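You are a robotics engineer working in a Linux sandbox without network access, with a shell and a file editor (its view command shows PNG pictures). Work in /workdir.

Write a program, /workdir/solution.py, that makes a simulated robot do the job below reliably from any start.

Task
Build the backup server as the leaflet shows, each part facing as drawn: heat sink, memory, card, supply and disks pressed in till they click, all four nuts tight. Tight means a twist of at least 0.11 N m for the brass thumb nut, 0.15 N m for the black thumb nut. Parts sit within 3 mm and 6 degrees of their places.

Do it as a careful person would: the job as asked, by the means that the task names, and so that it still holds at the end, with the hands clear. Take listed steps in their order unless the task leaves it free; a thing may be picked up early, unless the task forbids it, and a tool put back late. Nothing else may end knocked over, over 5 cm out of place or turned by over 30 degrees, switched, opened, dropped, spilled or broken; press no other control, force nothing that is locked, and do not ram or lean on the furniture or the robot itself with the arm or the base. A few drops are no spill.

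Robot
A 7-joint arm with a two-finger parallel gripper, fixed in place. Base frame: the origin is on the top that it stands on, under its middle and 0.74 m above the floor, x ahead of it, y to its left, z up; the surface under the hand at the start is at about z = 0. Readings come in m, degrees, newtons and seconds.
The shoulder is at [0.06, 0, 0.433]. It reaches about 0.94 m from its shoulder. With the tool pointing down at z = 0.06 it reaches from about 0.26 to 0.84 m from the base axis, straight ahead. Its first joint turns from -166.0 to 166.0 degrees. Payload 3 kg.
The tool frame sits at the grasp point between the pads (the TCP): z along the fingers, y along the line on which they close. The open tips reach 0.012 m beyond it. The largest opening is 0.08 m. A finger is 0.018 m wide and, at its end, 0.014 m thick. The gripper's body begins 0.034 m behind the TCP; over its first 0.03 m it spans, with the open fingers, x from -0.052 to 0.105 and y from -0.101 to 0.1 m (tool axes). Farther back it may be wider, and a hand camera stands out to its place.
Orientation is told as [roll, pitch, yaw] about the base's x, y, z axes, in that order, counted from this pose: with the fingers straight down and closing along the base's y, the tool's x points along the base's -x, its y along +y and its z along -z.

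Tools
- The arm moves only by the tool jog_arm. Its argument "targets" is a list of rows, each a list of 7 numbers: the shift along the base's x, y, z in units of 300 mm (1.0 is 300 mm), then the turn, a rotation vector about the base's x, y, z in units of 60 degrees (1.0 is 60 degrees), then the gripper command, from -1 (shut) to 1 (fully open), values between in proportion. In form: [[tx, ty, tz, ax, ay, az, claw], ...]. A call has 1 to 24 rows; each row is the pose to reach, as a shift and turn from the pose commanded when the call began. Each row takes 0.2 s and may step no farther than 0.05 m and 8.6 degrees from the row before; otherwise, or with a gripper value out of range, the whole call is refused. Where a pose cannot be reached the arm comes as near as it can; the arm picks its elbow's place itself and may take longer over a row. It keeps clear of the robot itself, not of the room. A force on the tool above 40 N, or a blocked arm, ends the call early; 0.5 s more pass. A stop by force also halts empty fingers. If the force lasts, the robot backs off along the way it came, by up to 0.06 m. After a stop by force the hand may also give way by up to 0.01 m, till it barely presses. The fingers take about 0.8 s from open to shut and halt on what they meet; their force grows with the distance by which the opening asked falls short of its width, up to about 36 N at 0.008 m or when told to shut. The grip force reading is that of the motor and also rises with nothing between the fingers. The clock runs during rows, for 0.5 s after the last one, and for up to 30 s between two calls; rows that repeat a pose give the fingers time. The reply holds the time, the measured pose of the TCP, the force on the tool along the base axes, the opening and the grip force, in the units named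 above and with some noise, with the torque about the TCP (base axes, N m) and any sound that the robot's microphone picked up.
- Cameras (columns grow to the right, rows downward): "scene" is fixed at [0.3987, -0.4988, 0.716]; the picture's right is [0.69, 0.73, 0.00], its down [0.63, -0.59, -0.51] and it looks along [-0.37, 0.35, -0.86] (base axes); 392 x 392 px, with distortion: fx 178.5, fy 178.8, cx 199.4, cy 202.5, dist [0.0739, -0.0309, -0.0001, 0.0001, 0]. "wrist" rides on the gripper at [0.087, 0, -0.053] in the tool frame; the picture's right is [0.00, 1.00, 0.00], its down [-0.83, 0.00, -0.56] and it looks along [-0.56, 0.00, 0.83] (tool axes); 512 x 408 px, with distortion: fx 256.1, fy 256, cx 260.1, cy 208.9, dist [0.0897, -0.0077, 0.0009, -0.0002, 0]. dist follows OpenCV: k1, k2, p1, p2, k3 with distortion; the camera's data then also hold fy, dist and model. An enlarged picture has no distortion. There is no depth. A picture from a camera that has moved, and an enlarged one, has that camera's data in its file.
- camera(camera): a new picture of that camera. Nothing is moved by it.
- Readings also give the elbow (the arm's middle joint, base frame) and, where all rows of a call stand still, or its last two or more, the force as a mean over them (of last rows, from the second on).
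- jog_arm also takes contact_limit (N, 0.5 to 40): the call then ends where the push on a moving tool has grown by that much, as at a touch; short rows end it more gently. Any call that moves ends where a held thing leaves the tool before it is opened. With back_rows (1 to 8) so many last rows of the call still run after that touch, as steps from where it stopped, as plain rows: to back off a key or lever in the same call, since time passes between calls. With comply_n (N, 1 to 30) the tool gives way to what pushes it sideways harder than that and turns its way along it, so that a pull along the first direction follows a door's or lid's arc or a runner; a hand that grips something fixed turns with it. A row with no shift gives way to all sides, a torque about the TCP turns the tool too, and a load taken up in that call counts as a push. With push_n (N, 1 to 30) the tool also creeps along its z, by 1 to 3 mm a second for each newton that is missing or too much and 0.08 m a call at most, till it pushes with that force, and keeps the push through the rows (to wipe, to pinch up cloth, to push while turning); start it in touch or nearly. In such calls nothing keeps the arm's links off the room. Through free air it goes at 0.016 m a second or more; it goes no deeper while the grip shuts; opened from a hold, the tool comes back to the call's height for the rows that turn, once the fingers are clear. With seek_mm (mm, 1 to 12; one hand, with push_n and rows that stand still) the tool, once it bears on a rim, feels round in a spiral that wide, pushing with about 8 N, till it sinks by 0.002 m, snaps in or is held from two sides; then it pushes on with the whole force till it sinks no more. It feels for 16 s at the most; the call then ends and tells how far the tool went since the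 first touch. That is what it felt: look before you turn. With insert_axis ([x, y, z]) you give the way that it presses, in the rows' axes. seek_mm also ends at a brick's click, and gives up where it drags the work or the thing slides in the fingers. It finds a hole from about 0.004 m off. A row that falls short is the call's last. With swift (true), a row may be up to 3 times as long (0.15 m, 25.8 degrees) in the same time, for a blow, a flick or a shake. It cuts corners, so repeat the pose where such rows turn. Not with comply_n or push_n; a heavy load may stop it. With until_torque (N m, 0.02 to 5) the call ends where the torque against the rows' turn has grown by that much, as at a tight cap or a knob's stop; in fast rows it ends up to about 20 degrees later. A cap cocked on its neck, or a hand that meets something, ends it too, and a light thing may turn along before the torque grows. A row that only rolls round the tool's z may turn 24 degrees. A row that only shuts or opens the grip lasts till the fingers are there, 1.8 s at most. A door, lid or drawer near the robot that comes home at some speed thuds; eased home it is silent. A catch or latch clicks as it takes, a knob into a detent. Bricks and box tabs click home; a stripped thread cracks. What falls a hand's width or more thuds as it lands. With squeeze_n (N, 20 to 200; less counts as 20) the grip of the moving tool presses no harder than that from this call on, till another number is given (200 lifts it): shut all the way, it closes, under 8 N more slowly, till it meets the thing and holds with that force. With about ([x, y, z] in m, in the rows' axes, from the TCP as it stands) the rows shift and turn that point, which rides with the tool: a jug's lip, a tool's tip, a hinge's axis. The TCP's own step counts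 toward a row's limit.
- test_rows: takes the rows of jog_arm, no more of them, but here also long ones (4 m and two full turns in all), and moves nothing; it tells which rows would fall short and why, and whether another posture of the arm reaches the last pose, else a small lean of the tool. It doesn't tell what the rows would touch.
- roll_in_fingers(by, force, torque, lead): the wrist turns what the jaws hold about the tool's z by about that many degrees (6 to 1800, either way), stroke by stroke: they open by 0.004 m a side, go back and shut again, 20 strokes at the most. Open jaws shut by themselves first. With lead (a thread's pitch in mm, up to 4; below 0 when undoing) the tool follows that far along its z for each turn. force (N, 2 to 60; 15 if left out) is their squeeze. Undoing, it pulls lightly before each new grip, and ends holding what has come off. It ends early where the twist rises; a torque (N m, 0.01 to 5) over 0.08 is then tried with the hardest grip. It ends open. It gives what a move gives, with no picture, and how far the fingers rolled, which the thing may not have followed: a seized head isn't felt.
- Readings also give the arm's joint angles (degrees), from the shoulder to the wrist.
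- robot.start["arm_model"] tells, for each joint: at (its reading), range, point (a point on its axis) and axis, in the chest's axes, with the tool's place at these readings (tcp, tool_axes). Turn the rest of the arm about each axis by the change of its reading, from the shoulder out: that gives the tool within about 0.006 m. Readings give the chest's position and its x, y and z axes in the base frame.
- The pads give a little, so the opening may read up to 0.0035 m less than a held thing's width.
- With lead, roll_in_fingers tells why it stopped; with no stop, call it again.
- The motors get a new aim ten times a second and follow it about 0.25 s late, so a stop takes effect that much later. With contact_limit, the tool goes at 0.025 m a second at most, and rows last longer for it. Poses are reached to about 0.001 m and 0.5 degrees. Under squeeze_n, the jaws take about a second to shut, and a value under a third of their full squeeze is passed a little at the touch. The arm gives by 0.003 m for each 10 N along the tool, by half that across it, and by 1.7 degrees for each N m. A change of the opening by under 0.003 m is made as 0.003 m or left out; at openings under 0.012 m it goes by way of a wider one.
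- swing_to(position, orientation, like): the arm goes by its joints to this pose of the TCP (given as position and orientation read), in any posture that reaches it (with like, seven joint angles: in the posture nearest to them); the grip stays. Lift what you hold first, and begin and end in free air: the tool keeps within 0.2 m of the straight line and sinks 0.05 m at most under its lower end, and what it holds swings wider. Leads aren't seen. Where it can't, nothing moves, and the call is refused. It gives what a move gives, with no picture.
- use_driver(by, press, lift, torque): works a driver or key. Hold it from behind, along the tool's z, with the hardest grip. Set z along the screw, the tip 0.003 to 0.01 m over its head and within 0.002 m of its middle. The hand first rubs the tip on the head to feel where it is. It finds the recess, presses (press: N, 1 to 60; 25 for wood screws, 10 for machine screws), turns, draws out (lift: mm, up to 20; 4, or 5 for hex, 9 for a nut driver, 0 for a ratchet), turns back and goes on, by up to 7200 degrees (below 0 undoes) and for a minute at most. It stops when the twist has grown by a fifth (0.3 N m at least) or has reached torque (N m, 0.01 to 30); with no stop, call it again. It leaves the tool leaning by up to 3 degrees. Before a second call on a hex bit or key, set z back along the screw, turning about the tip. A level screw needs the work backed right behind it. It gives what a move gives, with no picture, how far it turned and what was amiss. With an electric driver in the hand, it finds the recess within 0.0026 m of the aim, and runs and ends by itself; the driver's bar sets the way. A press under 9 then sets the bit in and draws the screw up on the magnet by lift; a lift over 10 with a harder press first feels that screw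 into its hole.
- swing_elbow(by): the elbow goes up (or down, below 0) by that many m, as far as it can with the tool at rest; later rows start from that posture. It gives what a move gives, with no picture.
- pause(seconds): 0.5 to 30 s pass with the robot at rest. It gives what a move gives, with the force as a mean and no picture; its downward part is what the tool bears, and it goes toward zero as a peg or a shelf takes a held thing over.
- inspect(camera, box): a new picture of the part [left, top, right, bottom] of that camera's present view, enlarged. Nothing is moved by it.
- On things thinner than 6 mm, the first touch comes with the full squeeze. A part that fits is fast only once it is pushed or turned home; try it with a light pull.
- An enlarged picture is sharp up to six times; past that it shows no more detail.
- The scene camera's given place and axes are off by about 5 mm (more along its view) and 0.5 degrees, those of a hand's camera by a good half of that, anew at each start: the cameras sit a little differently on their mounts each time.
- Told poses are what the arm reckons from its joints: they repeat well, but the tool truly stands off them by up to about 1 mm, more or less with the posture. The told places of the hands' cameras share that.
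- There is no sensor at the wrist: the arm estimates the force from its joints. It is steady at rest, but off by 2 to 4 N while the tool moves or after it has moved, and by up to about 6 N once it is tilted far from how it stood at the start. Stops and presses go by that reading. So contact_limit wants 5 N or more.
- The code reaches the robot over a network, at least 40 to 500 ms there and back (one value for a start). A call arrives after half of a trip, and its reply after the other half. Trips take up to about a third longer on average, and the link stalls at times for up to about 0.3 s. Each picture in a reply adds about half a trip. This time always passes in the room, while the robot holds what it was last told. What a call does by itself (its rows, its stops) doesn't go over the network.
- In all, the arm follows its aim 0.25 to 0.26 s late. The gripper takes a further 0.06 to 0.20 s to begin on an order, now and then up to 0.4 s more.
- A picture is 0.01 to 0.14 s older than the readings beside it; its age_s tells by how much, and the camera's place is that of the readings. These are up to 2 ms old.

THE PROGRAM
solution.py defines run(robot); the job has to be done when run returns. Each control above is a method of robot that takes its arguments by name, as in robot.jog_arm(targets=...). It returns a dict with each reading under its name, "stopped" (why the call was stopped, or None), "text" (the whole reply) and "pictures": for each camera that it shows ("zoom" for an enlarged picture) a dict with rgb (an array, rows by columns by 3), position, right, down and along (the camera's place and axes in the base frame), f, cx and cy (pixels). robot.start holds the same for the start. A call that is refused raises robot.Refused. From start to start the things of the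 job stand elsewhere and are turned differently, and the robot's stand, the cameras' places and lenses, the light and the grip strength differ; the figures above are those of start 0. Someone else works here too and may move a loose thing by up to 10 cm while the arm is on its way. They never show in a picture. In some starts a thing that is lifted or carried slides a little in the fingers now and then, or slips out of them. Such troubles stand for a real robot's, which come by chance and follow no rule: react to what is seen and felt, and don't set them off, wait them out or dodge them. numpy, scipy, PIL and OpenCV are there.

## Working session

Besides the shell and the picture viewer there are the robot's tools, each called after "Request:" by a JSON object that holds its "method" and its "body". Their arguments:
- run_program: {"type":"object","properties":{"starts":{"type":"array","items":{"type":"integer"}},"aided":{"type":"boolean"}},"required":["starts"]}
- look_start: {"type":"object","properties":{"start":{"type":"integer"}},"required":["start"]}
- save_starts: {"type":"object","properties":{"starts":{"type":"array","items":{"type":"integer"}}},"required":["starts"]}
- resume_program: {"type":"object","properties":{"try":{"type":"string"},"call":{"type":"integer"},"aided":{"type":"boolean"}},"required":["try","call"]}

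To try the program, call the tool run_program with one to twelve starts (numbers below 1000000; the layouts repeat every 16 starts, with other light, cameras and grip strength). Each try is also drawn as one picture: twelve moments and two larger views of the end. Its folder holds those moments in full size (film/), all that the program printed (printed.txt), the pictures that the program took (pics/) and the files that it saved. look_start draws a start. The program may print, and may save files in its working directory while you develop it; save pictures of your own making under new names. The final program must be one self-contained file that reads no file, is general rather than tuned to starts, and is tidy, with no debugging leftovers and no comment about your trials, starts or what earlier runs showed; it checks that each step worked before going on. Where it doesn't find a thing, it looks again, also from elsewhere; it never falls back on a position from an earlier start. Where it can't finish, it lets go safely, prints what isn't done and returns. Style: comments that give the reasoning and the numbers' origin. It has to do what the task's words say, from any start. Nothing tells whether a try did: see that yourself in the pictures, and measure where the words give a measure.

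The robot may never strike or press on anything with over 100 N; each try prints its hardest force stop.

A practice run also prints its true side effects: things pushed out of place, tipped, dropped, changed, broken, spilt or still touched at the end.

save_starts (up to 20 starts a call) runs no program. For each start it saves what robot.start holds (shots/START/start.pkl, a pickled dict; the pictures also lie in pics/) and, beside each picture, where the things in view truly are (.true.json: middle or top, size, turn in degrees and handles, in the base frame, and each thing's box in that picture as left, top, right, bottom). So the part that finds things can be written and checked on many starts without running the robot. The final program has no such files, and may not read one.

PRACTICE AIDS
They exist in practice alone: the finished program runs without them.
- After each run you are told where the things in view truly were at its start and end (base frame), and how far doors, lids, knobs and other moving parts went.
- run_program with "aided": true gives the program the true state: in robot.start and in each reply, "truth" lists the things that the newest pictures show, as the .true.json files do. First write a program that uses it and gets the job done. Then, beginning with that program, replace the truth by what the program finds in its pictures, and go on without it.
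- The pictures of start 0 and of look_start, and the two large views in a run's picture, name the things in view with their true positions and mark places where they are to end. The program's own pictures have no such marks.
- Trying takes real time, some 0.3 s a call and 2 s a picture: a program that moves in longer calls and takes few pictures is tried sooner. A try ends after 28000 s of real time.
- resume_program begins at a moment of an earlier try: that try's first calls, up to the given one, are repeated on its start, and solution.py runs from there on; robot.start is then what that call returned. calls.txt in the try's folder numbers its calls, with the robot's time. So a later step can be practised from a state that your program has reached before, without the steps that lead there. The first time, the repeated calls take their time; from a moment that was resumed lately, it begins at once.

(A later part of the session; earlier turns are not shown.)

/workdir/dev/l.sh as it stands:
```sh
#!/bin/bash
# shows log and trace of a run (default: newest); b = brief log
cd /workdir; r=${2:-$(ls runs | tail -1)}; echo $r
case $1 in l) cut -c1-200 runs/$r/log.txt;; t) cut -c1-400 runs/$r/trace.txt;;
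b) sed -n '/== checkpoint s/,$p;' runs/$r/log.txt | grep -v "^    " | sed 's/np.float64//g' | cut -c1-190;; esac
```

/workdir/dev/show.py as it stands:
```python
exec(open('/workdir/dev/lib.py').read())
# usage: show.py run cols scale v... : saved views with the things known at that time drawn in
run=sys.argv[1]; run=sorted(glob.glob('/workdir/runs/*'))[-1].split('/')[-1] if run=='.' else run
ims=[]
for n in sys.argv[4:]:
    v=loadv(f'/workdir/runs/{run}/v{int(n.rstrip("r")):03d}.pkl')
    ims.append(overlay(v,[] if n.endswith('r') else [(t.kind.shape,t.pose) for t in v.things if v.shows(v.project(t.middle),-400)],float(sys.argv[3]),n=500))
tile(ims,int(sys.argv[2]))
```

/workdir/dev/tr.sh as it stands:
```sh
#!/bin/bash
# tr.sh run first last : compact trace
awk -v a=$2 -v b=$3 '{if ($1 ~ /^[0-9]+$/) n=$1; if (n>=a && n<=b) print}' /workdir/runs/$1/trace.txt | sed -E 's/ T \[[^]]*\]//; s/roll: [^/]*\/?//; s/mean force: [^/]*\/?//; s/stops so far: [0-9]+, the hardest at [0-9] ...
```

View /workdir/runs/033_start8/film.png

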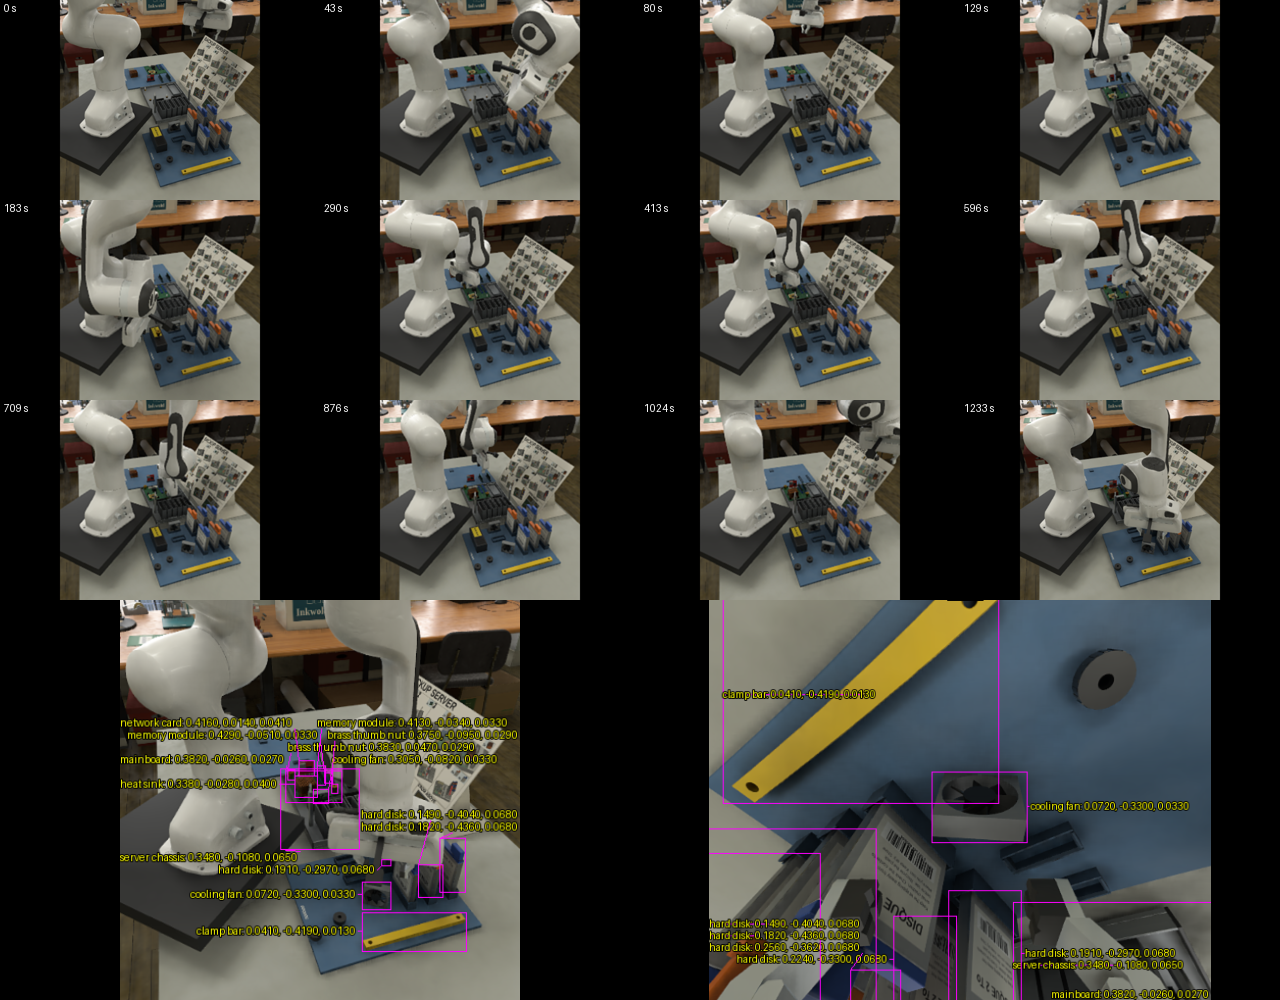

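```bash
cd /workdir; sed -n 1,60p runs/033_start8/log.txt | grep -v "^    " | cut -c1-170; for s in 0 1 2 4 7 9 13; do echo == $s; sed -n '1,/== checkpoint s/p' runs/033_start$s/log.txt | grep "^  v" | awk '{printf "%s; ", $0}' | sed 's/  */ /g' | cut -c1-1500; echo; done
```

```text
chassis [np.float64(0.66), np.float64(0.28), np.float64(0.22)]
mount [ 5.04 -0.2  -0.55] [ 0.12 -0.02  0.06] chassis [ 350.38 -107.63    0.  ] -134.95 leaflet [ 12.03 141.39   0.19] -0.24 [np.float64(0.7), np.float64(0.55), np.float6
swing [  29.  -34.  -61.  167.  -48.   42. -110.] 6
  examine v010 power supply [0.77, 0.77, 0.55, 0.67, 0.55, 0.67, 0.22, 0.22, 0.15, 0.14, 0.15, 0.12] [  61.29 -200.51    7.05] -135 4.60
  v010 power supply 0.75 0.77 [  63. -202.   27.] -135 5
  examine v011 clamp bar [0.95, 0.95, 0.77, 0.94, 0.77, 0.94] [  40.4  -420.63    8.19] 45 0.00
  v011 clamp bar 0.78 0.69 [  40. -421.   13.] 45 0
  examine v012 orange disk [0.67, 0.66, 0.52, 0.66, 0.52, 0.66, 0.51, 0.51, 0.44, 0.5, 0.42, 0.5] [ 191.1  -298.09    7.96] -135 0.00
  v012 orange disk 0.75 0.66 [ 191. -298.   68.] -135 0
  examine v013 orange disk [0.18, 0.38, 0.36, 0.34, 0.35, 0.35, 0.41, 0.26, 0.25, 0.28, 0.3, 0.27] [ 150.88 -401.03   -0.  ] 63 0.00
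  v013 orange disk 0.46 0.25 [ 151. -400.   60.] 65 1
  examine v014 blue disk [0.73, 0.73, 0.59, 0.71, 0.59, 0.71, 0.49, 0.5, 0.42, 0.5, 0.42, 0.5] [ 256.12 -363.24    7.91] -135 0.00
  v014 blue disk 0.76 0.71 [ 256. -363.   68.] -135 0
  examine v015 blue disk [0.7, 0.7, 0.54, 0.67, 0.53, 0.68, 0.52, 0.52, 0.41, 0.51, 0.41, 0.51] [ 223.69 -330.73    7.8 ] -135 0.00
  v015 blue disk 0.73 0.67 [ 224. -331.   68.] -135 0
  examine v016 blue disk [0.86, 0.86, 0.72, 0.85, 0.73, 0.85, 0.59, 0.58, 0.57, 0.58, 0.57, 0.58] [ 181.92 -437.36    8.07] -135 0.00
  v016 blue disk 0.71 0.53 [ 182. -437.   68.] -135 0
  examine v017 blue disk [0.38, 0.58, 0.39, 0.36, 0.58, 0.54, 0.21, 0.21, 0.2, 0.19, 0.2, 0.34] [ 176.11 -431.35   -0.03] 45 0.00
  v017 blue disk 0.49 0.38 [ 176. -431.   60.] 45 0
  examine v018 blue disk [0.77, 0.77, 0.48, 0.74, 0.24, 0.75, 0.51, 0.43, 0.3, 0.35, 0.13, 0.51] [ 256.11 -363.26    7.93] -135 0.00
  v018 blue disk 0.55 0.73 [ 256. -363.   68.] -135 0
  examine v019 blue disk [0.7, 0.47, 0.33, 0.3, 0.21, 0.67, 0.2, 0.36, 0.33, 0.3, 0.33, 0.3] [ 223.73 -330.71    7.8 ] -135 0.00
  v019 blue disk 0.47 0.67 [ 224. -331.   68.] -135 0
  examine v020 blue disk [0.39, 0.39, 0.26, 0.24, 0.15, 0.49, 0.24, 0.26, 0.27, 0.21, 0.26, 0.25] [ 220.01 -334.39    7.84] -135 0.00
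  v020 blue disk 0.45 0.49 [ 220. -334.   68.] -135 0
  examine v021 blue disk [0.77, 0.76, 0.48, 0.74, 0.0, 0.75, 0.52, 0.52, 0.3, 0.36, 0.2, 0.51] [ 256.11 -363.28    7.93] -135 0.00
  v021 blue disk 0.55 0.72 [ 256. -363.   68.] -135 0
  examine v022 fan [0.96, 0.97, 0.6, 0.9, 0.6, 0.9] [  71.89 -331.19    8.18] 9 0.00
  v022 fan 0.91 0.80 [  72. -331.   33.] 9 0
  examine v023 fan [0.82, 0.82, 0.51, 0.82, 0.52, 0.82] [ 156.01 -234.68    8.11] 45 0.00
  v023 fan 0.77 0.82 [ 156. -235.   33.] 45 0
  examine v024 black thumb nut [0.74, 0.73, 0.47, 0.74, 0.47, 0.75] [  -3.04 -287.42    8.1 ] 1 0.00
  v024 black thumb nut 0.86 0.75 [  -3. -287.   17.] 1 0
  examine v025 black thumb nut [0.81, 0.81, 0.51, 0.81, 0.51, 0.82] [ -53.19 -262.58    8.06] -3 0.00
  v025 black thumb nut 0.84 0.82 [ -53. -263.   17.] -3 0
  examine v030 orange disk [0.63, 0.64, 0.42, 0.5, 0.43, 0.51, 0.66, 0.67, 0.38, 0.4, 0.38, 0.41] [ 144.23 -395.96   10.11] 45 6.10
  v030 orange disk 0.67 0.67 [ 148. -401.   70.] 45 6
  examine v031 processor [0.41, 0.03, 0.03, 0.03, 0.24, 0.14, 0.21, 0.19] [ 344.71 -290.48   32.98] 45 10.10
  v031 processor 0.53 0.41 [ 351. -284.   16.] 45 3
  examine v036 mainboard [0.76, 0.79, 0.48, 0.78, 0.48, 0.78, 0.32, 0.32, 0.27, 0.31, 0.25, 0.3] [636.5  120.69   7.93] -135 0.00
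  v036 mainboard 0.75 0.78 [636. 121.  19.] -135 0
  examine v037 heat sink [0.77, 0.75, 0.48, 0.8, 0.48, 0.8] [498.93 202.1    7.84] 45 0.00
  v037 heat sink 0.77 0.80 [499. 202.  24.] 45 0
  examine v038 card [0.71, 0.71, 0.59, 0.69, 0.59, 0.69, 0.43, 0.42, 0.39, 0.39, 0.39, 0.39] [488.23  71.64   7.85] -135 0.00
  v038 card 0.73 0.69 [488.  72.  31.] -135 0
  examine v039 memory module [0.8, 0.8, 0.79, 0.79, 0.78, 0.79] [569.14  -9.66   7.98] 45 0.00
  v039 memory module 0.72 0.79 [569. -10.  23.] 45 0
  examine v040 memory module [0.75, 0.78, 0.74, 0.75, 0.74, 0.75] [533.98  25.68   7.98] 45 0.00
  v040 memory module 0.70 0.75 [534.  26.  23.] 45 0
  examine v041 processor [0.67, 0.66, 0.48, 0.56, 0.61, 0.48, 0.56, 0.61] [548.33 251.5   15.72] 45 0.00
  v041 processor 0.71 0.61 [548. 252.  19.] 45 0
  examine v046 brass thumb nut [0.72, 0.71, 0.69, 0.5, 0.69, 0.5] [349.01 233.4    8.7 ] -158 90.00
  v046 brass thumb nut 0.67 0.69 [359. 238.   9.] 23 90
  examine v047 brass thumb nut [0.67, 0.67, 0.69, 0.6, 0.69, 0.6] [334.97 216.51   8.81] -84 90.00
  v047 brass thumb nut 0.64 0.69 [336. 206.   9.] 95 90
== checkpoint s 85 cpu 29.68 t 88.40 MB 251
choose mainboard 5.95 cost 0.00 width 22.00 lean 0 yaw 45 4
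  examine v048 mainboard [0.7, 0.7, 0.34, 0.7, 0.36, 0.7, 0.23, 0.24, 0.18, 0.24, 0.2, 0.23] [636.01 120.75   7.83] -135 0.00
pick mainboard off plan [-0.46  0.05 -0.1 ] [ 0.02 -0.01 -0.08]
== 0
 v010 power supply 0.76 0.75 [ 188. -298. 28.] -90 0; v011 orange disk 0.80 0.67 [ 346. -274. 68.] -90 0; v012 orange disk 0.76 0.70 [ 392. -379. 68.] -90 0; v013 blue disk 0.81 0.68 [ 346. -379. 68.] -90 0; v014 blue disk 0.79 0.74 [ 438. -379. 68.] -90 0; v015 blue disk 0.79 0.70 [ 392. -274. 68.] -90 0; v016 blue disk 0.79 0.67 [ 438. -274. 68.] -90 0; v017 fan 0.87 0.89 [ 276. -310. 33.] 90 0; v018 fan 0.82 0.88 [ 276. -255. 33.] 90 0; v019 brass thumb nut 0.62 0.19 [ 234. -466. 10.] 0 1; v020 brass thumb nut 0.60 0.32 [ 417. -467. 17.] -113 90; v021 brass thumb nut 0.58 0.26 [ 416. -467. 13.] 0 1; v022 brass thumb nut 0.53 0.20 [ 418. -465. 9.] -16 100; v023 brass thumb nut 0.53 0.29 [ 412. -463. 22.] 0 1; v024 brass thumb nut 0.51 0.18 [ 413. -463. 18.] -8 103; v025 brass thumb nut 0.45 0.20 [ 231. -475. 11.] -155 90; v026 black thumb nut 0.86 0.81 [ 140. -391. 17.] 0 0; v027 black thumb nut 0.75 0.68 [ 244. -359. 17.] -1 0; v032 clamp bar 0.93 0.96 [ 326. -468. 13.] 90 0; v037 mainboard 0.78 0.81 [366. 333. 20.] -91 0; v038 heat sink 0.82 0.81 [210. 295. 24.] 89 0; v039 card 0.76 0.80 [294. 194. 31.] -91 0; v040 memory module 0.77 0.89 [409. 192. 23.] 89 0; v041 memory module 0.76 0.89 [359. 193. 23.] 89 0; v042 processor 0.80 0.77 [211. 365. 19.] -1 0; v043 brass thumb nut 0.86 0.80 [203. 180. 19.] 0 0; v044 brass thumb nut 0.83 0.76 [204. 230. 19.] 0 0; 

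== 1
 v010 power supply 0.67 0.65 [ 188. -297. 28.] -90 0; v011 orange disk 0.79 0.68 [ 346. -275. 68.] -90 0; v012 orange disk 0.76 0.74 [ 392. -380. 68.] -90 0; v013 blue disk 0.81 0.71 [ 346. -380. 68.] -90 0; v014 blue disk 0.80 0.69 [ 438. -275. 68.] -90 0; v015 blue disk 0.80 0.76 [ 438. -380. 68.] -90 0; v016 blue disk 0.74 0.70 [ 392. -275. 68.] -90 0; v017 fan 0.82 0.79 [ 276. -309. 33.] 90 0; v018 fan 0.79 0.81 [ 276. -254. 33.] 90 0; v019 brass thumb nut 0.57 0.51 [ 234. -472. -1.] 0 86; v020 brass thumb nut 0.51 0.29 [ 260. -471. 10.] -84 106; v021 brass thumb nut 0.51 0.17 [ 234. -462. 18.] 0 3; v022 brass thumb nut 0.46 0.20 [ 229. -468. 11.] 0 3; v023 black thumb nut 0.86 0.78 [ 174. -385. 17.] -3 0; v024 black thumb nut 0.85 0.77 [ 246. -428. 17.] -3 0; v029 clamp bar 0.90 0.91 [ 325. -468. 13.] 90 0; v030 processor 0.52 0.26 [449. -75. 16.] 2 1; v035 mainboard 0.75 0.77 [365. 335. 20.] -90 0; v036 heat sink 0.77 0.79 [210. 296. 24.] 90 0; v037 card 0.78 0.74 [295. 195. 31.] -90 0; v038 memory module 0.71 0.83 [360. 195. 23.] 90 0; v039 memory module 0.71 0.75 [410. 195. 23.] 90 0; v040 processor 0.74 0.68 [210. 366. 19.] 0 0; v041 brass thumb nut 0.80 0.74 [205. 231. 19.] 2 0; v046 brass thumb nut 0.60 0.65 [111. 334. 9.] 21 90; 

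== 2
 v010 power supply 0.70 0.87 [ 186. -248. 30.] -90 1; v011 clamp bar 0.78 0.46 [ 442. -417. 13.] 79 0; v012 clamp bar 0.74 0.49 [ 396. -408. 13.] 79 0; v013 clamp bar 0.60 0.44 [ 368. -403. 13.] 79 8; v014 orange disk 0.79 0.70 [ 344. -225. 68.] -90 0; v015 orange disk 0.72 0.65 [ 391. -330. 68.] -90 0; v016 blue disk 0.79 0.72 [ 345. -330. 68.] -90 0; v017 blue disk 0.78 0.72 [ 437. -330. 68.] -90 0; v018 blue disk 0.72 0.66 [ 391. -225. 68.] -90 0; v019 blue disk 0.68 0.59 [ 436. -225. 68.] 90 0; v020 fan 0.81 0.82 [ 275. -260. 33.] 90 0; v021 fan 0.74 0.79 [ 275. -205. 33.] 90 0; v022 brass thumb nut 0.46 0.34 [ 377. -398. 9.] -109 98; v023 black thumb nut 0.77 0.63 [ 194. -330. 17.] -2 0; v024 black thumb nut 0.72 0.58 [ 265. -304. 17.] 1 0; v029 clamp bar 0.87 0.82 [ 395. -409. 13.] 79 0; v034 mainboard 0.71 0.76 [364. 385. 20.] -90 0; v035 heat sink 0.80 0.62 [209. 345. 24.] 90 0; v036 card 0.72 0.72 [294. 245. 31.] -90 0; v037 memory module 0.68 0.65 [359. 245. 23.] 90 0; v038 memory module 0.66 0.74 [409. 245. 23.] 90 0; v039 processor 0.74 0.64 [209. 414. 19.] 0 0; v040 brass thumb nut 0.81 0.76 [204. 229. 19.] 0 0; v045 brass thumb nut 0.65 0.68 [104. 243. 9.] 51 90; 

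== 4
 v010 power supply 0.61 0.69 [ 137. -248. 28.] -90 0; v011 orange disk 0.77 0.67 [ 295. -225. 68.] -90 0; v012 orange disk 0.75 0.68 [ 341. -330. 68.] -90 0; v013 blue disk 0.79 0.66 [ 295. -330. 68.] -90 0; v014 blue disk 0.78 0.75 [ 387. -330. 68.] -90 0; v015 blue disk 0.77 0.63 [ 387. -225. 68.] -90 0; v016 blue disk 0.70 0.63 [ 341. -225. 68.] -90 0; v017 fan 0.84 0.80 [ 245. -345. 33.] 116 0; v018 fan 0.74 0.79 [ 225. -205. 33.] 90 0; v019 brass thumb nut 0.59 0.45 [ 185. -419. 10.] 0 92; v020 brass thumb nut 0.50 0.17 [ 191. -416. 10.] -1 1; v021 brass thumb nut 0.46 0.28 [ 175. -419. 9.] 179 88; v022 brass thumb nut 0.45 0.16 [ 196. -421. 10.] -75 96; v023 black thumb nut 0.85 0.78 [ 77. -345. 9.] 0 0; v024 black thumb nut 0.71 0.55 [ 189. -324. 17.] 1 0; v029 clamp bar 0.92 0.93 [ 275. -419. 13.] 90 0; v034 mainboard 0.75 0.76 [315. 384. 20.] -90 0; v035 card 0.74 0.73 [245. 244. 31.] -90 0; v036 memory module 0.71 0.62 [310. 244. 23.] 90 0; v037 memory module 0.65 0.49 [310. 260. 23.] 90 0; v038 memory module 0.57 0.27 [310. 230. 15.] 90 1; v039 memory module 0.53 0.47 [360. 228. 23.] 90 0; v040 memory module 0.48 0.71 [360. 244. 23.] 90 0; v041 processor 0.73 0.68 [160. 414. 19.] 0 0; v042 brass thumb nut 0.84 0.53 [155. 279. 19.] 1 0; v043 brass thumb nut 0.82 0.76 [155. 229. 19.] 1 0; v048 heat sink 0.77 0.82 [ 52. 282. 16.] 89 0; v049 memory module 0.62 0.57 [360. 244. 23.] 90 0; v050 memory module 0.60 0.54 [310. 244. 23.] 90 0; v051 memory module 0.48 0.34 [36

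== 7
 v010 power supply 0.82 0.86 [ 60. -343. 27.] -12 6; v011 orange disk 0.82 0.71 [ 295. -225. 68.] -90 0; v012 orange disk 0.79 0.71 [ 341. -329. 68.] -90 0; v013 blue disk 0.81 0.76 [ 387. -329. 68.] -90 0; v014 blue disk 0.80 0.72 [ 341. -224. 68.] -90 0; v015 blue disk 0.79 0.73 [ 295. -330. 68.] -90 0; v016 blue disk 0.79 0.67 [ 387. -224. 68.] 90 0; v017 fan 0.82 0.88 [ 225. -205. 33.] 90 0; v018 fan 0.80 0.72 [ 263. -351. 33.] 13 0; v019 processor 0.53 0.28 [ 79. -306. 18.] 77 0; v020 brass thumb nut 0.69 0.21 [ 365. -415. 11.] 0 1; v021 brass thumb nut 0.62 0.21 [ 360. -412. 20.] -1 2; v022 brass thumb nut 0.60 0.23 [ 191. -418. 12.] 0 2; v023 brass thumb nut 0.58 0.56 [ 185. -423. -1.] 0 89; v024 brass thumb nut 0.52 0.16 [ 365. -418. 9.] -6 82; v025 brass thumb nut 0.46 0.26 [ 179. -418. 12.] 1 2; v026 black thumb nut 0.87 0.77 [ 215. -355. 17.] 0 0; v027 black thumb nut 0.83 0.77 [ 150. -355. 17.] 1 0; v032 clamp bar 0.92 0.94 [ 275. -419. 13.] 90 0; v033 brass thumb nut 0.46 0.37 [ 618. -266. 19.] 77 91; v038 mainboard 0.77 0.81 [314. 385. 20.] -90 0; v039 heat sink 0.80 0.77 [159. 345. 24.] 90 0; v040 card 0.73 0.78 [244. 245. 31.] -90 0; v041 memory module 0.70 0.74 [359. 245. 23.] 90 0; v042 memory module 0.58 0.76 [309. 245. 23.] 90 0; v043 processor 0.75 0.74 [159. 415. 19.] 0 0; v044 brass thumb nut 0.82 0.75 [154. 229. 19.] 2 0; v049 brass thumb nut 0.62 0.45 [ 85. 407. 9.] 32 90; v050 brass thumb nut 0.55 0.30 [ 87. 402. 22.] 0 2; v051 brass thumb nut 0.46 0

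== 9
 v010 power supply 0.69 0.84 [ 137. -298. 30.] -90 1; v011 clamp bar 0.69 0.65 [ 276. -468. 13.] 90 0; v012 orange disk 0.79 0.70 [ 295. -274. 68.] -90 0; v013 orange disk 0.76 0.67 [ 341. -379. 68.] -90 0; v014 blue disk 0.81 0.70 [ 295. -379. 68.] -90 0; v015 blue disk 0.77 0.71 [ 387. -379. 68.] -90 0; v016 blue disk 0.76 0.67 [ 341. -274. 68.] -90 0; v017 blue disk 0.71 0.66 [ 387. -274. 68.] -90 0; v018 fan 0.88 0.86 [ 236. -391. 33.] 43 0; v019 fan 0.81 0.84 [ 225. -309. 33.] 90 0; v020 black thumb nut 0.84 0.80 [ 35. -404. 9.] -1 0; v021 black thumb nut 0.82 0.82 [ 97. -429. 17.] 0 0; v030 mainboard 0.75 0.76 [315. 334. 20.] -90 0; v031 heat sink 0.78 0.58 [160. 294. 24.] 90 0; v032 card 0.72 0.71 [245. 194. 31.] -90 0; v033 memory module 0.69 0.82 [361. 194. 23.] 90 0; v034 memory module 0.61 0.63 [361. 203. 23.] 90 0; v035 processor 0.75 0.69 [160. 364. 19.] 0 0; v036 brass thumb nut 0.79 0.53 [155. 228. 19.] 1 0; v041 brass thumb nut 0.67 0.69 [ 53. 321. 7.] -106 93; 

== 13
 v010 power supply 0.67 0.68 [ 137. -247. 28.] -90 0; v011 clamp bar 0.66 0.58 [ 275. -417. 13.] 90 0; v012 orange disk 0.79 0.72 [ 295. -224. 68.] -90 0; v013 orange disk 0.77 0.72 [ 341. -329. 68.] -90 0; v014 blue disk 0.81 0.70 [ 295. -329. 68.] -90 0; v015 blue disk 0.77 0.74 [ 387. -329. 68.] -90 0; v016 blue disk 0.75 0.63 [ 387. -224. 68.] -90 0; v017 blue disk 0.48 0.70 [ 341. -224. 68.] -90 0; v018 blue disk 0.45 0.63 [ 387. -224. 68.] -90 1; v019 fan 0.83 0.83 [ 263. -311. 33.] 177 0; v020 fan 0.77 0.82 [ 225. -204. 33.] 90 0; v021 black thumb nut 0.85 0.78 [ 202. -381. 17.] 3 0; v022 black thumb nut 0.62 0.54 [ 48. -351. 9.] 0 0; v023 black thumb nut 0.52 0.54 [ 48. -351. 9.] 0 0; v028 blue disk 0.57 0.64 [ 337. -224. 80.] 90 10; v029 processor 0.58 0.32 [400. -56. 26.] 1 1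; v030 processor 0.56 0.32 [399. -47. 27.] 1 2; v031 brass thumb nut 0.48 0.39 [ 630. -295. 20.] 93 90; v032 black thumb nut 0.50 0.22 [ 209. -261. 9.] -1 3; v033 black thumb nut 0.49 0.22 [ 247. -261. 12.] 1 3; v034 black thumb nut 0.48 0.24 [ 217. -261. 9.] 1 2; v035 black thumb nut 0.48 0.23 [ 222. -262. 15.] -1 2; v036 black thumb nut 0.45 0.24 [ 241. -261. 9.] -1 2; v041 mainboard 0.71 0.71 [314. 391. 19.] -92 0; v042 heat sink 0.76 0.73 [158. 355. 24.] 89 0; v043 card 0.74 0.69 [241. 253. 31.] -92 0; v044 memory module 0.70 0.88 [356. 250. 23.] 89 0; v045 memory module 0.59 0.69 [356. 266. 23.] 89 0; v046 processor 0.73 0.71 [160. 425. 19.] -1 0; v047 brass thumb nut 0.77 0.57 [150. 240. 1
```

```bash
cd /workdir; cat runs/033_start9/printed.txt | cut -c1-200; dev/l.sh b 033_start9 | grep -v "^  examine\|^  v0\|^swing" | cut -c1-150 | sed -n 1,75p
```

```text
brass thumb nut: found no clear way to [ 0.131 -0.295  0.093]
brass thumb nut: the brass thumb nut does not go in
brass thumb nut: the brass thumb nut does not go in
brass thumb nut: the brass thumb nut is no longer where it was
brass thumb nut: the brass thumb nut is no longer where it was
brass thumb nut: the brass thumb nut is not to be found
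brass thumb nut: the brass thumb nut is not to be found
brass thumb nut: the brass thumb nut is not to be found
Stopped: gave up on the brass thumb nut
Not done: brass thumb nut, brass thumb nut, processor, heat sink, memory module, memory module, card, power supply, fan, fan, blue disk, orange disk, blue disk, blue disk, orange disk, blue disk, clam
033_start9
== checkpoint s 80 cpu 24.36 t 102.70 MB 250
choose mainboard 5.22 cost 0.20 width 22.00 lean 0 yaw -178 23
pick mainboard off plan [0.52 0.29 0.13] [-0.02 -0.01  0.06]
  gripped 21.70 [ 0.14 -0.19  0.12]
  load v043 0.71 0.71 [-0.08  0.04  0.23] [ 0.19 -0.31  0.17]
  base v044 0.76 [ 1.24 -0.23  0.19] [-0.1  -0.03  0.  ]
  lowered [-0.06 -0.   -0.09] [ 1.1  0.3 -0.9]
  seated v045 0.68 [0.09 0.34 0.18] [-0.16 -0.03  0.3 ]
  base v046 0.72 [ 0.24  0.03 -0.06] [-0.14 -0.13 -0.01]
== checkpoint 0 114 cpu 28.27 t 162.20 MB 308
choose brass thumb nut 2.76 cost 2.88 width 17.50 lean -84 yaw -106 3699
pick brass thumb nut off plan [1.38 0.86 1.61] [-2.45  0.69  0.24]
  gripped 16.70 [-0.09  0.58 -0.62]
  load v048 0.67 0.66 [0.6  0.01 0.04] [ 0.01 -0.46  0.03]
  lowered [ 0.08 -0.5   0.16] [ 0.7 -0.7  0.2]
choose brass thumb nut 2.96 cost 2.12 width 17.50 lean -52 yaw -30 3660
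pick brass thumb nut off plan [-0.    0.78  0.24] [-0.23 -0.11  0.03]
  gripped 16.70 [-0.21 -0.23  0.04]
TROUBLE 180 found no clear way to [ 0.131 -0.295  0.093]
  load v050 0.74 0.73 [ 0.32 -0.   -0.2 ] [ 0.27 -0.2  -0.04]
  lowered [-0.36 -0.05  0.54] [2.4 0.9 0.5]
choose brass thumb nut 3.13 cost 1.89 width 17.50 lean -52 yaw 0 3411
pick brass thumb nut off plan [ 0.03 -0.15 -0.37] [-0.04 -0.19  0.06]
  gripped 17.10 [ 0.06 -0.31  0.55]
  load v052 0.78 0.78 [-0.86 -0.33  1.  ] [0.17 0.01 0.04]
  lowered [ 0.08 -0.28 -0.79] [ 0.7 -0.2  2.2]
choose brass thumb nut 3.43 cost 1.27 width 17.50 lean -28 yaw -178 5728
pick brass thumb nut off plan [ 0.59 -0.49 -0.19] [ 0.16  0.26 -0.55]
  gripped 17.10 [-0.63  0.02 -0.06]
  load v054 0.75 0.76 [ 1.06 -0.14  0.09] [ 0.4   0.36 -0.15]
  base v055 0.72 [-1.93  1.   -0.81] [ 0.31  0.07 -0.01]
  lowered [-0.14  0.04 11.87] [ 0.3 -0.3  1.8]
  load v056 0.77 0.77 [-0.08  0.28 -0.09] [-0.26  0.17 -0.01]
  base v057 0.73 [-0.7  -0.27 -0.04] [0.12 0.13 0.09]
  lowered [ 0.12 -0.21 11.96] [ 2.1 -0.2  2.8]
  load v058 0.77 0.77 [-0.08 -0.37 -0.27] [-0.13  0.17 -0.02]
  base v059 0.71 [ 0.09  0.19 -0.22] [-0.02  0.03 -0.03]
  lowered [-0.12 -0.02 11.81] [ 2.4 -0.6  0.1]
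TROUBLE 276 the brass thumb nut does not go in
  load v060 0.75 0.76 [-0.15  0.01  0.51] [-0.24  0.12 -0.04]
  base v061 0.70 [0.09 0.08 0.15] [0.05 0.07 0.03]
  lowered [-0.16 -0.5  12.39] [ 1.7 -0.7  3.1]
  load v062 0.75 0.75 [-0.1   0.07 -0.26] [-0.11  0.23  0.02]
  base v063 0.71 [ 0.21 -0.05  0.01] [0.01 0.06 0.02]
  lowered [ 0.45  0.07 11.85] [ 0.9 -0.7  0.5]
  load v064 0.75 0.74 [ 0.07 -0.37 -0.14] [-0.25  0.15 -0.03]
  base v065 0.70 [ 0.14 -0.01 -0.  ] [-0.06  0.07  0.07]
  lowered [-0.23 -0.1  11.93] [ 1.6 -1.6  2.3]
TROUBLE 302 the brass thumb nut does not go in
  load v066 0.84 0.84 [-0.03  0.39  0.51] [-0.01 -0.06  0.04]
  lowered [-0.1   0.23 -0.07] [-0.5  0.1  1.9]
choose brass thumb nut 2.70 cost 1.76 width 17.50 lean 44 yaw 2 6480
TROUBLE 337 the brass thumb nut is no longer where it was
choose brass thumb nut 1.84 cost 2.14 width 17.50 lean 40 yaw -13 4560
TROUBLE 348 the brass thumb nut is no longer where it was
TROUBLE 352 the brass thumb nut is not to be found
TROUBLE 356 the brass thumb nut is not to be found
TROUBLE 360 the brass thumb nut is not to be found
```

```bash
cd /workdir; export OPENBLAS_NUM_THREADS=1; python3 dev/show.py 033_start9 3 1 54 55 57 56r 66 67; dev/tr.sh 033_start9 252 276 200 | grep -v "v0"
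```

```text
252 swing_to 0 t 404.2 [ 139.8 -250.1 207.4] [14.4, -17.5, 162.4] F [2.0, 0.6, -0.9] w 0.0171 38.0 q [-24 15 -21 151 145 -28 3] | 
253 swing_to 0 t 406.0 [ 162.1 -245.9 219.8] [18.3, -3.3, 135.0] F [0.3, -0.5, -0.3] w 0.0171 37.9 q [-22 9 -21 153 145 -27 33] | 
254 swing_to 0 t 407.8 [ 183.9 -240.7 233.8] [12.5, 8.4, 107.3] F [-0.2, -0.6, -1.2] w 0.0171 38.1 q [-18 4 -25 154 148 -26 61] | 
255 swing_to 0 t 409.0 [ 185.5 -239.8 234.5] [11.9, 9.5, 104.8] F [0.3, 0.0, -1.8] w 0.0171 38.5 q [-17 3 -25 154 147 -26 66] | 
256 swing_to 0 t 410.8 [ 287.1 -127.7 191. ] [14.0, 1.9, 130.9] F [1.8, -2.0, -0.1] w 0.0171 37.7 q [-15 15 4 149 150 -27 66] | 
257 swing_to 0 t 412.8 [309. 63.3 156.8] [6.4, -10.1, 154.7] F [0.8, -0.1, 0.4] w 0.0171 38.0 q [-15 27 35 142 153 -30 68] | 
258 swing_to 0 t 414.2 [293.5 134.5 158.8] [1.6, -13.7, 162.9] F [1.8, -2.2, -1.1] w 0.0171 38.3 q [-14 31 44 141 154 -30 69] | 
259 swing_to 0 t 415.8 [195.8 90.3 103.4] [0.7, -27.7, -178.4] F [2.0, -0.5, -0.4] w 0.0171 37.9 q [ -6 42 31 146 155 -26 47] | 
261 jog_arm 4 t 418.0 [179.5 79.3 63.7] [0.7, -27.6, -178.4] F [1.1, -1.3, 2.1] w 0.0171 38.2 q [ -3 48 28 146 144 -21 57] | 
264 jog_arm 3 t 420.9 [178.7 79.5 54.9] [-0.1, -27.6, -178.1] F [1.3, 0.7, 1.1] w 0.0171 38.0 q [ -2 49 27 146 143 -20 57] | 
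265 jog_arm 10 {'contact_limit': 7} t 422.6 [178.2 79.6 51. ] [-0.1, -27.6, -178.1] F [0.3, -0.3, 1.8] w 0.0171 38.0 q [ -2 50 27 145 143 -19 57] | stopped in row 4: touch; the commanded pose now lies
266 jog_arm 4 t 424.3 [178.4 79.5 64. ] [-0.4, -28.0, -177.9] F [0.2, 0.0, -0.5] w 0.0171 37.9 q [ -4 48 29 146 144 -21 56] | 
269 jog_arm 3 t 427.2 [178.3 79.4 54.7] [-0.8, -28.4, -177.8] F [0.6, -1.1, 0.8] w 0.0171 38.1 q [ -4 50 28 145 143 -20 56] | 
270 jog_arm 10 {'contact_limit': 7} t 428.9 [178.1 79.1 51.1] [-0.9, -28.3, -177.7] F [2.1, -0.2, 2.8] w 0.0171 38.0 q [ -4 50 28 145 143 -20 56] | stopped in row 4: touch; the commanded pose now lies
271 jog_arm 4 t 430.7 [178.3 79.3 63.9] [-0.9, -28.3, -177.7] F [1.6, 0.6, -0.6] w 0.0171 37.8 q [ -6 48 29 146 144 -21 56] | 
274 jog_arm 3 t 433.4 [177.9 79.9 55.4] [0.0, -28.3, -178.1] F [1.5, -0.4, 2.5] w 0.0171 37.8 q [ -3 50 28 145 143 -20 57] | 
275 jog_arm 11 {'contact_limit': 7} t 435.4 [177.7 79.5 51. ] [0.0, -28.3, -178.1] F [2.4, -0.6, 0.1] w 0.0171 38.4 q [ -3 50 27 145 143 -20 57] | stopped in row 5: touch; the commanded pose now lies 
276 jog_arm 4 t 437.1 [177.8 80.1 63.6] [-0.1, -28.3, -178.1] F [0.9, 0.6, -0.1] w 0.0171 38.8 q [ -4 48 29 146 144 -21 57] | 
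```

View /tmp/m.png

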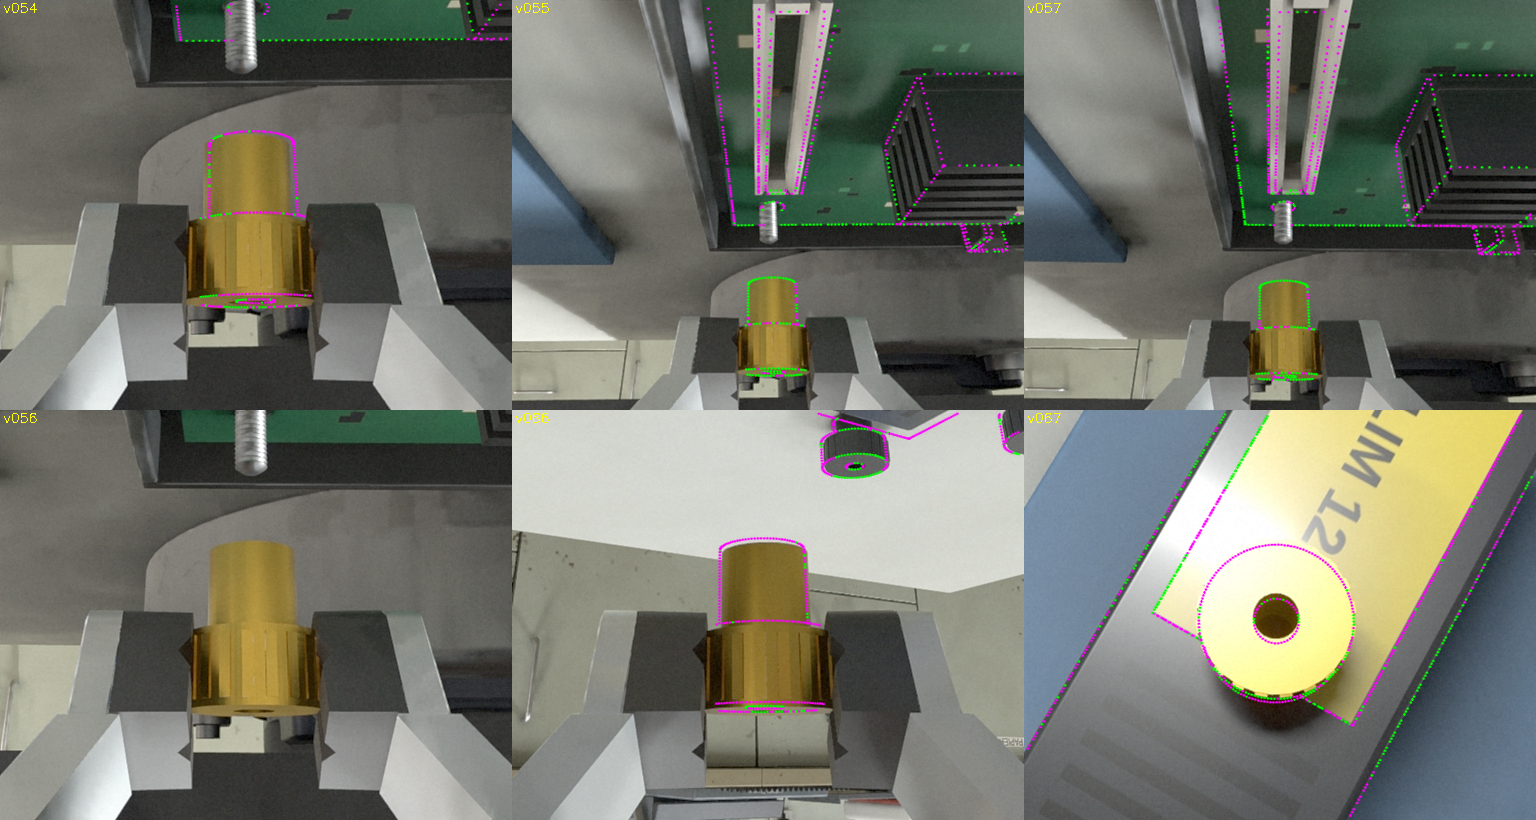

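```bash
cd /workdir; export OPENBLAS_NUM_THREADS=1; dev/l.sh b 033_start13 | grep -v "^  examine\|^  v0\|^swing" | cut -c1-120 | sed -n 1,24p; grep -h "left the tool" runs/033*/trace.txt | cut -c1-130; ls runs/033_start13/v*.pkl | tail -1
```

```text
033_start13
== checkpoint s 138 cpu 37.13 t 111.80 MB 252
choose mainboard 5.65 cost 0.20 width 22.00 lean 0 yaw -177 11
pick mainboard off plan [0.7  0.06 0.12] [ 0.   -0.01  0.1 ]
  gripped 21.70 [ 0.07  0.14 -0.02]
  load v083 0.75 0.75 [-0.03 -0.18  0.32] [-0.01  0.02 -0.18]
  base v084 0.71 [0.16 0.12 0.13] [-0.13  0.06  0.12]
  lowered [ 0.5  -0.24  0.21] [-0.5  0.4 -0.7]
  seated v085 0.66 [-0.04  0.57  0.17] [0.16 0.2  0.09]
  base v086 0.70 [-0.15  0.06 -0.06] [ 0.15 -0.06 -0.11]
== checkpoint 0 176 cpu 41.22 t 155.10 MB 302
choose brass thumb nut 1.76 cost 3.25 width 17.50 lean 60 yaw 20 3937
pick brass thumb nut off plan [0.18 0.16 0.3 ] [ 0.   -0.    0.38]
  gripped 16.90 [0.05 0.32 0.03]
  load v088 0.48 0.48 [0.02 0.22 0.11] [-0.2   0.08 -0.09]
  lowered [ 0.35 -0.31  0.24] [ 0.3 -0.6 -1.7]
choose brass thumb nut 2.80 cost 2.05 width 17.50 lean -48 yaw 105 4080
pick brass thumb nut off plan [ 0.99 -0.08  0.02] [-0.09 -0.03  0.41]
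  gripped 17.10 [0.97 0.08 0.98]
  load v090 0.69 0.69 [-1.32  0.07  0.99] [0.56 0.46 0.03]
  lowered [-0.06 -0.75  0.64] [ 0.9  0.2 -1.9]
choose brass thumb nut 4.20 cost 1.65 width 17.50 lean 24 yaw 3 3345
pick brass thumb nut off plan [ 0.24 -0.31 -0.41] [-0.35  0.35 -1.72]
  gripped 16.90 [ 0.09  0.06 -0.92]
127 jog_arm 6 {} t 165.1 [205.2 230.2  56.7] [0.0, 0.1, -164.6] F [0.0, -1.0, -0.9] T [-0.12, -0.16, -0.22] w 0.0 28.1 q [  19   3
108 jog_arm 6 {} t 110.6 [306.2 401.   61.9] [0.0, 0.1, -179.8] F [1.1, 0.6, -1.1] T [0.02, 0.04, -0.02] w 0.0 22.3 q [ 19  44  30
260 swing_to 0 {} t 462.5 [336.8 225.6 291.1] [41.9, 26.5, -24.5] F [-1.5, -0.7, 3.7] T [-0.15, -0.18, -0.33] w 0.0 27.8 q [ -65  
runs/033_start13/v108.pkl
```

```bash
cd /workdir; cat runs/033_start4/printed.txt | cut -c1-120; dev/l.sh b 033_start4 | grep -v "^  examine\|^  v0\|^swing" | cut -c1-110 | sed -n '10,45p'
```

```text
brass thumb nut: the fingers did not close on the brass thumb nut
brass thumb nut: the brass thumb nut is not down on its seat yet
brass thumb nut: the brass thumb nut is not down on its seat yet
processor: the processor does not go in
blue disk: the blue disk does not go in
blue disk: the blue disk does not go in
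blue disk: the blue disk is no longer where it was
blue disk: no grip suits the blue disk
blue disk: no grip suits the blue disk
blue disk: no grip suits the blue disk
blue disk: no grip suits the blue disk
blue disk: no grip suits the blue disk
blue disk: no grip suits the blue disk
blue disk: no grip suits the blue disk
blue disk: no grip suits the blue disk
Stopped: gave up on the blue disk
Not done: blue disk, clamp bar, black thumb nut, black thumb nut
  base v062 0.75 [-0.72 -0.18 -0.43] [ 0.14 -0.06  0.09]
== checkpoint 0 127 cpu 34.42 t 126.10 MB 327
choose brass thumb nut 4.49 cost 1.36 width 17.50 lean -20 yaw 180 1811
pick brass thumb nut off plan [-0.6   0.07 -0.1 ] [-0.   -0.02  0.17]
  gripped 16.70 [-0.2  -0.42 -0.08]
  load v064 0.84 0.85 [ 0.31 -0.18  0.32] [1.39 0.32 0.04]
  base v065 0.79 [-1.67 -0.09 -0.39] [ 0.19  0.16 -0.11]
  lowered [0.78 0.06 5.14] [ 1.   0.2 -7.2]
  seated v066 0.75 [ 1.3  -0.09  0.76] [-0.13 -0.17  0.13]
turning 3.70 cost 1.13 lean -20 yaw 180 room 22
  nut v067 0.73 [ 0.94 -0.26  5.84]
TROUBLE 209 the fingers did not close on the brass thumb nut
turning 3.56 cost 1.33 lean 32 yaw 0 room 28
  nut v068 0.54 [3.03 0.37 5.44]
  nut v069 0.56 [3.54 0.08 1.57]
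TROUBLE 366 the brass thumb nut is not down on its seat yet
turning 3.73 cost 1.13 lean 20 yaw 0 room 24
  nut v070 0.59 [3.08 0.03 1.53]
  nut v071 0.61 [5.1  0.7  1.69]
TROUBLE 457 the brass thumb nut is not down on its seat yet
turning 3.76 cost 1.13 lean 20 yaw 0 room 24
  nut v072 0.59 [5.12 0.79 1.74]
  nut v073 0.58 [6.87 0.63 1.39]
== checkpoint 1 507 cpu 167.91 t 973.80 MB 327
choose brass thumb nut 4.60 cost 1.33 width 17.50 lean 32 yaw 60 899
pick brass thumb nut off plan [-0.31 -0.07 -0.02] [ 0.01 -0.   -0.49]
  gripped 16.90 [ 0.52 -0.2  -0.1 ]
  load v075 0.74 0.74 [ 0.3  -0.91  0.71] [ 0.52  1.   -0.13]
  base v076 0.83 [ 5.78 -0.91  1.12] [-0.01 -0.14 -0.91]
  lowered [-0.33 -0.64  5.23] [2.9 0.4 0.2]
  seated v077 0.59 [ 0.02 -0.05  0.35] [-0.01 -0.08 -2.12]
turning 4.96 cost 0.00 lean 0 yaw 57 room 60
  nut v078 0.80 [-0.14 -0.09  5.41]
  nut v079 0.78 [-0.27 -0.05  0.37]
== checkpoint 2 600 cpu 173.25 t 1216.50 MB 327
choose processor 4.34 cost 0.00 width 33.80 lean 0 yaw 179 260
```

```bash
cd /workdir; dev/tr.sh 033_start8 244 261 170 | grep -v test_rows; sed -n '/== checkpoint 0/,/== checkpoint 1/p' runs/033_start8/log.txt | grep -v "^    \|^swing" | cut -c1-130 | head -24
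```

```text
245 jog_arm 5 t 447.6 [340.2 162.4 56.2] [-0.2, 38.1, -84.7] F [-0.1, 0.8, 2.3] w 0.0276 0.1 q [ -44 62 33 134 -151 -9 -147] | 
246 v061
247 jog_arm 5 t 450.1 [337.9 180.9 33.1] [-0.2, 38.1, -85.2] F [-1.5, -0.6, 3.0] w 0.0276 0.0 q [ -43 68 32 132 -145 -5 -155] | 
248 jog_arm 6 {'contact_limit': 7} t 452.0 [337.4 192.6 17.5] [-0.2, 38.1, -85.2] F [-0.1, -1.5, 3.8] w 0.0276 0.1 q [ -42 71 32 130 -145 -4 -155] | 
249 jog_arm 2 t 453.5 [337.5 192.6 17.6] [-0.2, 38.1, -85.2] F [0.1, -1.5, 3.8] w 0.0169 35.9 q [ -42 71 32 130 -145 -4 -155] | 
250 jog_arm 6 t 455.4 [337. 192.6 42.5] [-0.2, 38.1, -85.2] F [0.8, 1.1, 0.9] w 0.0169 36.6 q [ -43 67 34 134 -144 -4 -154] | 
252 jog_arm 6 t 457.7 [337.4 193.2 102.3] [-0.2, 38.1, -85.2] F [-0.3, -0.4, 1.2] w 0.0169 36.4 q [ -44 56 38 140 -141 -8 -150] | 
259 swing_to 0 t 461.2 [349.2 224.2 267.9] [38.5, 32.0, -33.0] F [-0.9, -1.7, 1.1] w 0.0169 35.7 q [ -61 42 66 145 -146 -20 -169] | 
260 swing_to 0 t 462.5 [336.8 225.6 291.1] [41.9, 26.5, -24.5] F [-1.5, -0.7, 3.7] w 0.0 27.8 q [ -65 39 73 147 -148 -22 -172] | heard: thud / stopped: the held thing lef
== checkpoint 0 112 cpu 33.38 t 129.20 MB 271
choose brass thumb nut 2.83 cost 2.34 width 17.50 lean -52 yaw 75 3904
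  examine v053 brass thumb nut [0.78, 0.79, 0.74, 0.27, 0.74, 0.38] [347.99 233.21   8.81] -157 90.00
pick brass thumb nut off plan [-0.98 -0.3   0.13] [ 0.02 -0.05 -0.27]
  gripped 16.70 [-0.24 -0.33 -0.1 ]
  load v054 0.78 0.78 [-0.89 -0.39  0.74] [-0.27 -0.17  0.08]
  lowered [0.44 0.18 0.83] [-2.2 -1.4  4.3]
choose brass thumb nut 5.93 cost 0.00 width 17.50 lean 0 yaw 105 34
  examine v055 brass thumb nut [0.73, 0.73, 0.67, 0.67] [  64.26 -202.87   47.6 ] -105 0.00
pick brass thumb nut off plan [ 0.16 -0.53 -0.06] [0.01 0.23 0.15]
  gripped 17.10 [ 0.05  0.17 -0.2 ]
  load v056 0.76 0.75 [ 0.87 -0.42  0.59] [ 0.5   0.13 -0.  ]
  base v057 0.76 [-0.78 -1.85  0.69] [ 0.14 -0.04 -0.12]
  lowered [-0.2   0.55  4.45] [0.4 1.6 3.5]
  seated v058 0.73 [-0.58 -0.01 -0.57] [-0.06  0.09  0.1 ]
turning 5.00 cost 0.00 lean 0 yaw 105 room 60
  nut v059 0.70 [0.15 0.58 4.31]
  nut v060 0.74 [-0.06 -0.16 -0.37]
== checkpoint 1 238 cpu 43.03 t 430.70 MB 271
```

```bash
cd /workdir; sed -n '/== checkpoint 0/,/== checkpoint 1/p' runs/033_start4/log.txt | grep  "^    [0-9]\|turning" | cut -c1-70 | awk 'NR<=14 || NR%9==0' | paste - - | head -24;  dev/tr.sh 033_start4 204 209 240
```

```text
turning 3.70 cost 1.13 lean -20 yaw 180 room 22	    3347 44 -0.32 [ 1.8  3.8 -0.4] 17.40 None
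    3302 44 -0.32 [ 4.2 -0.1 -2.4] 16.80 None	    3258 44 -0.26 [0.1 2.7 0. ] 16.70 None
    3214 44 -0.35 [0.2 3.2 0. ] 17.10 None	    3170 44 -0.10 [4.8 2.7 4. ] 17.40 None
    3126 44 -0.28 [ 0.   0.4 -0.2] 16.90 None	    3082 44 -0.47 [-2.4  0.6 -1.2] 16.80 None
    3038 44 -0.37 [0.8 4.2 2.9] 16.90 None	    2994 44 -0.25 [-1.   3.4 -2.5] 17.20 None
turning 3.56 cost 1.33 lean 32 yaw 0 room 28	    3168 56 -0.29 [-0.1  0.5  4.7] 16.80 None
    3112 56 -0.35 [0.6 1.5 1. ] 17.10 None	    3055 56 -0.37 [1.4 0.  1. ] 16.70 None
    2831 56 -0.37 [0.4 0.8 0.7] 16.70 None	    2327 56 -0.13 [1.6 0.  2. ] 16.70 None
    1822 56 -0.30 [ 1.6  0.5 -1. ] 16.70 None	    1317 55 0.03 [1.5 0.2 1.8] 16.70 None
    816 56 -0.37 [ 2.9  0.3 -0.8] 16.70 None	    312 56 -0.21 [2.5 1.3 2. ] 16.70 None
    1359 48 -0.32 [3.6 2.6 6.1] 16.90 None	    953 48 -0.13 [-0.4  2.2  1.7] 16.80 None
    550 23 -0.44 [ 1.  -3.4  3.5] 16.70 stopped in row 4: the torque g	    166 48 -0.39 [2.  0.1 2.3] 16.90 None
    1311 31 -0.25 [ 2.6  9.5 12.5] 17.10 stopped in row 6: the torque 	
204 jog_arm 6 {'until_torque': 0.27} t 260.6 [192.4 144.5 44.6] [0.4, -20.2, 157.4] F [-1.0, 3.4, -2.5] w 0.0172 31.8 q [ -7 46 41 167 52 -17 -179] | 
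205 jog_arm 10 t 262.1 [193.4 145.1 43.5] [0.1, -20.0, 157.5] F [0.9, 0.0, 0.8] w 0.0273 0.1 q [ -8 47 41 167 51 -18 -179] | / stopped in row 1: the force on the tool passed its limit at 58 N 
206 jog_arm 2 t 263.3 [193.3 145.2 43.6] [0.2, -20.0, 157.5] F [1.9, -0.4, 0.8] w 0.0244 0.2 q [ -8 47 41 167 51 -18 -179] | 
207 jog_arm 4 t 264.7 [193.7 144.6 45.1] [0.1, -19.9, -179.7] F [-0.3, -1.0, 0.4] w 0.0244 0.0 q [ 14 37 28 166 47 -5 -187] | 
208 jog_arm 5 t 266.3 [200.2 144.7 63.8] [0.1, -19.9, -179.9] F [1.0, -0.3, -1.4] w 0.0244 0.0 q [ 16 30 27 168 47 0 -185] | 
209 jog_arm 3 t 267.5 [210.1 144.6 92.2] [0.1, -19.9, -180.0] F [1.0, -0.7, 0.3] w 0.0244 0.2 q [ 22 19 22 170 46 9 -183] | 
```

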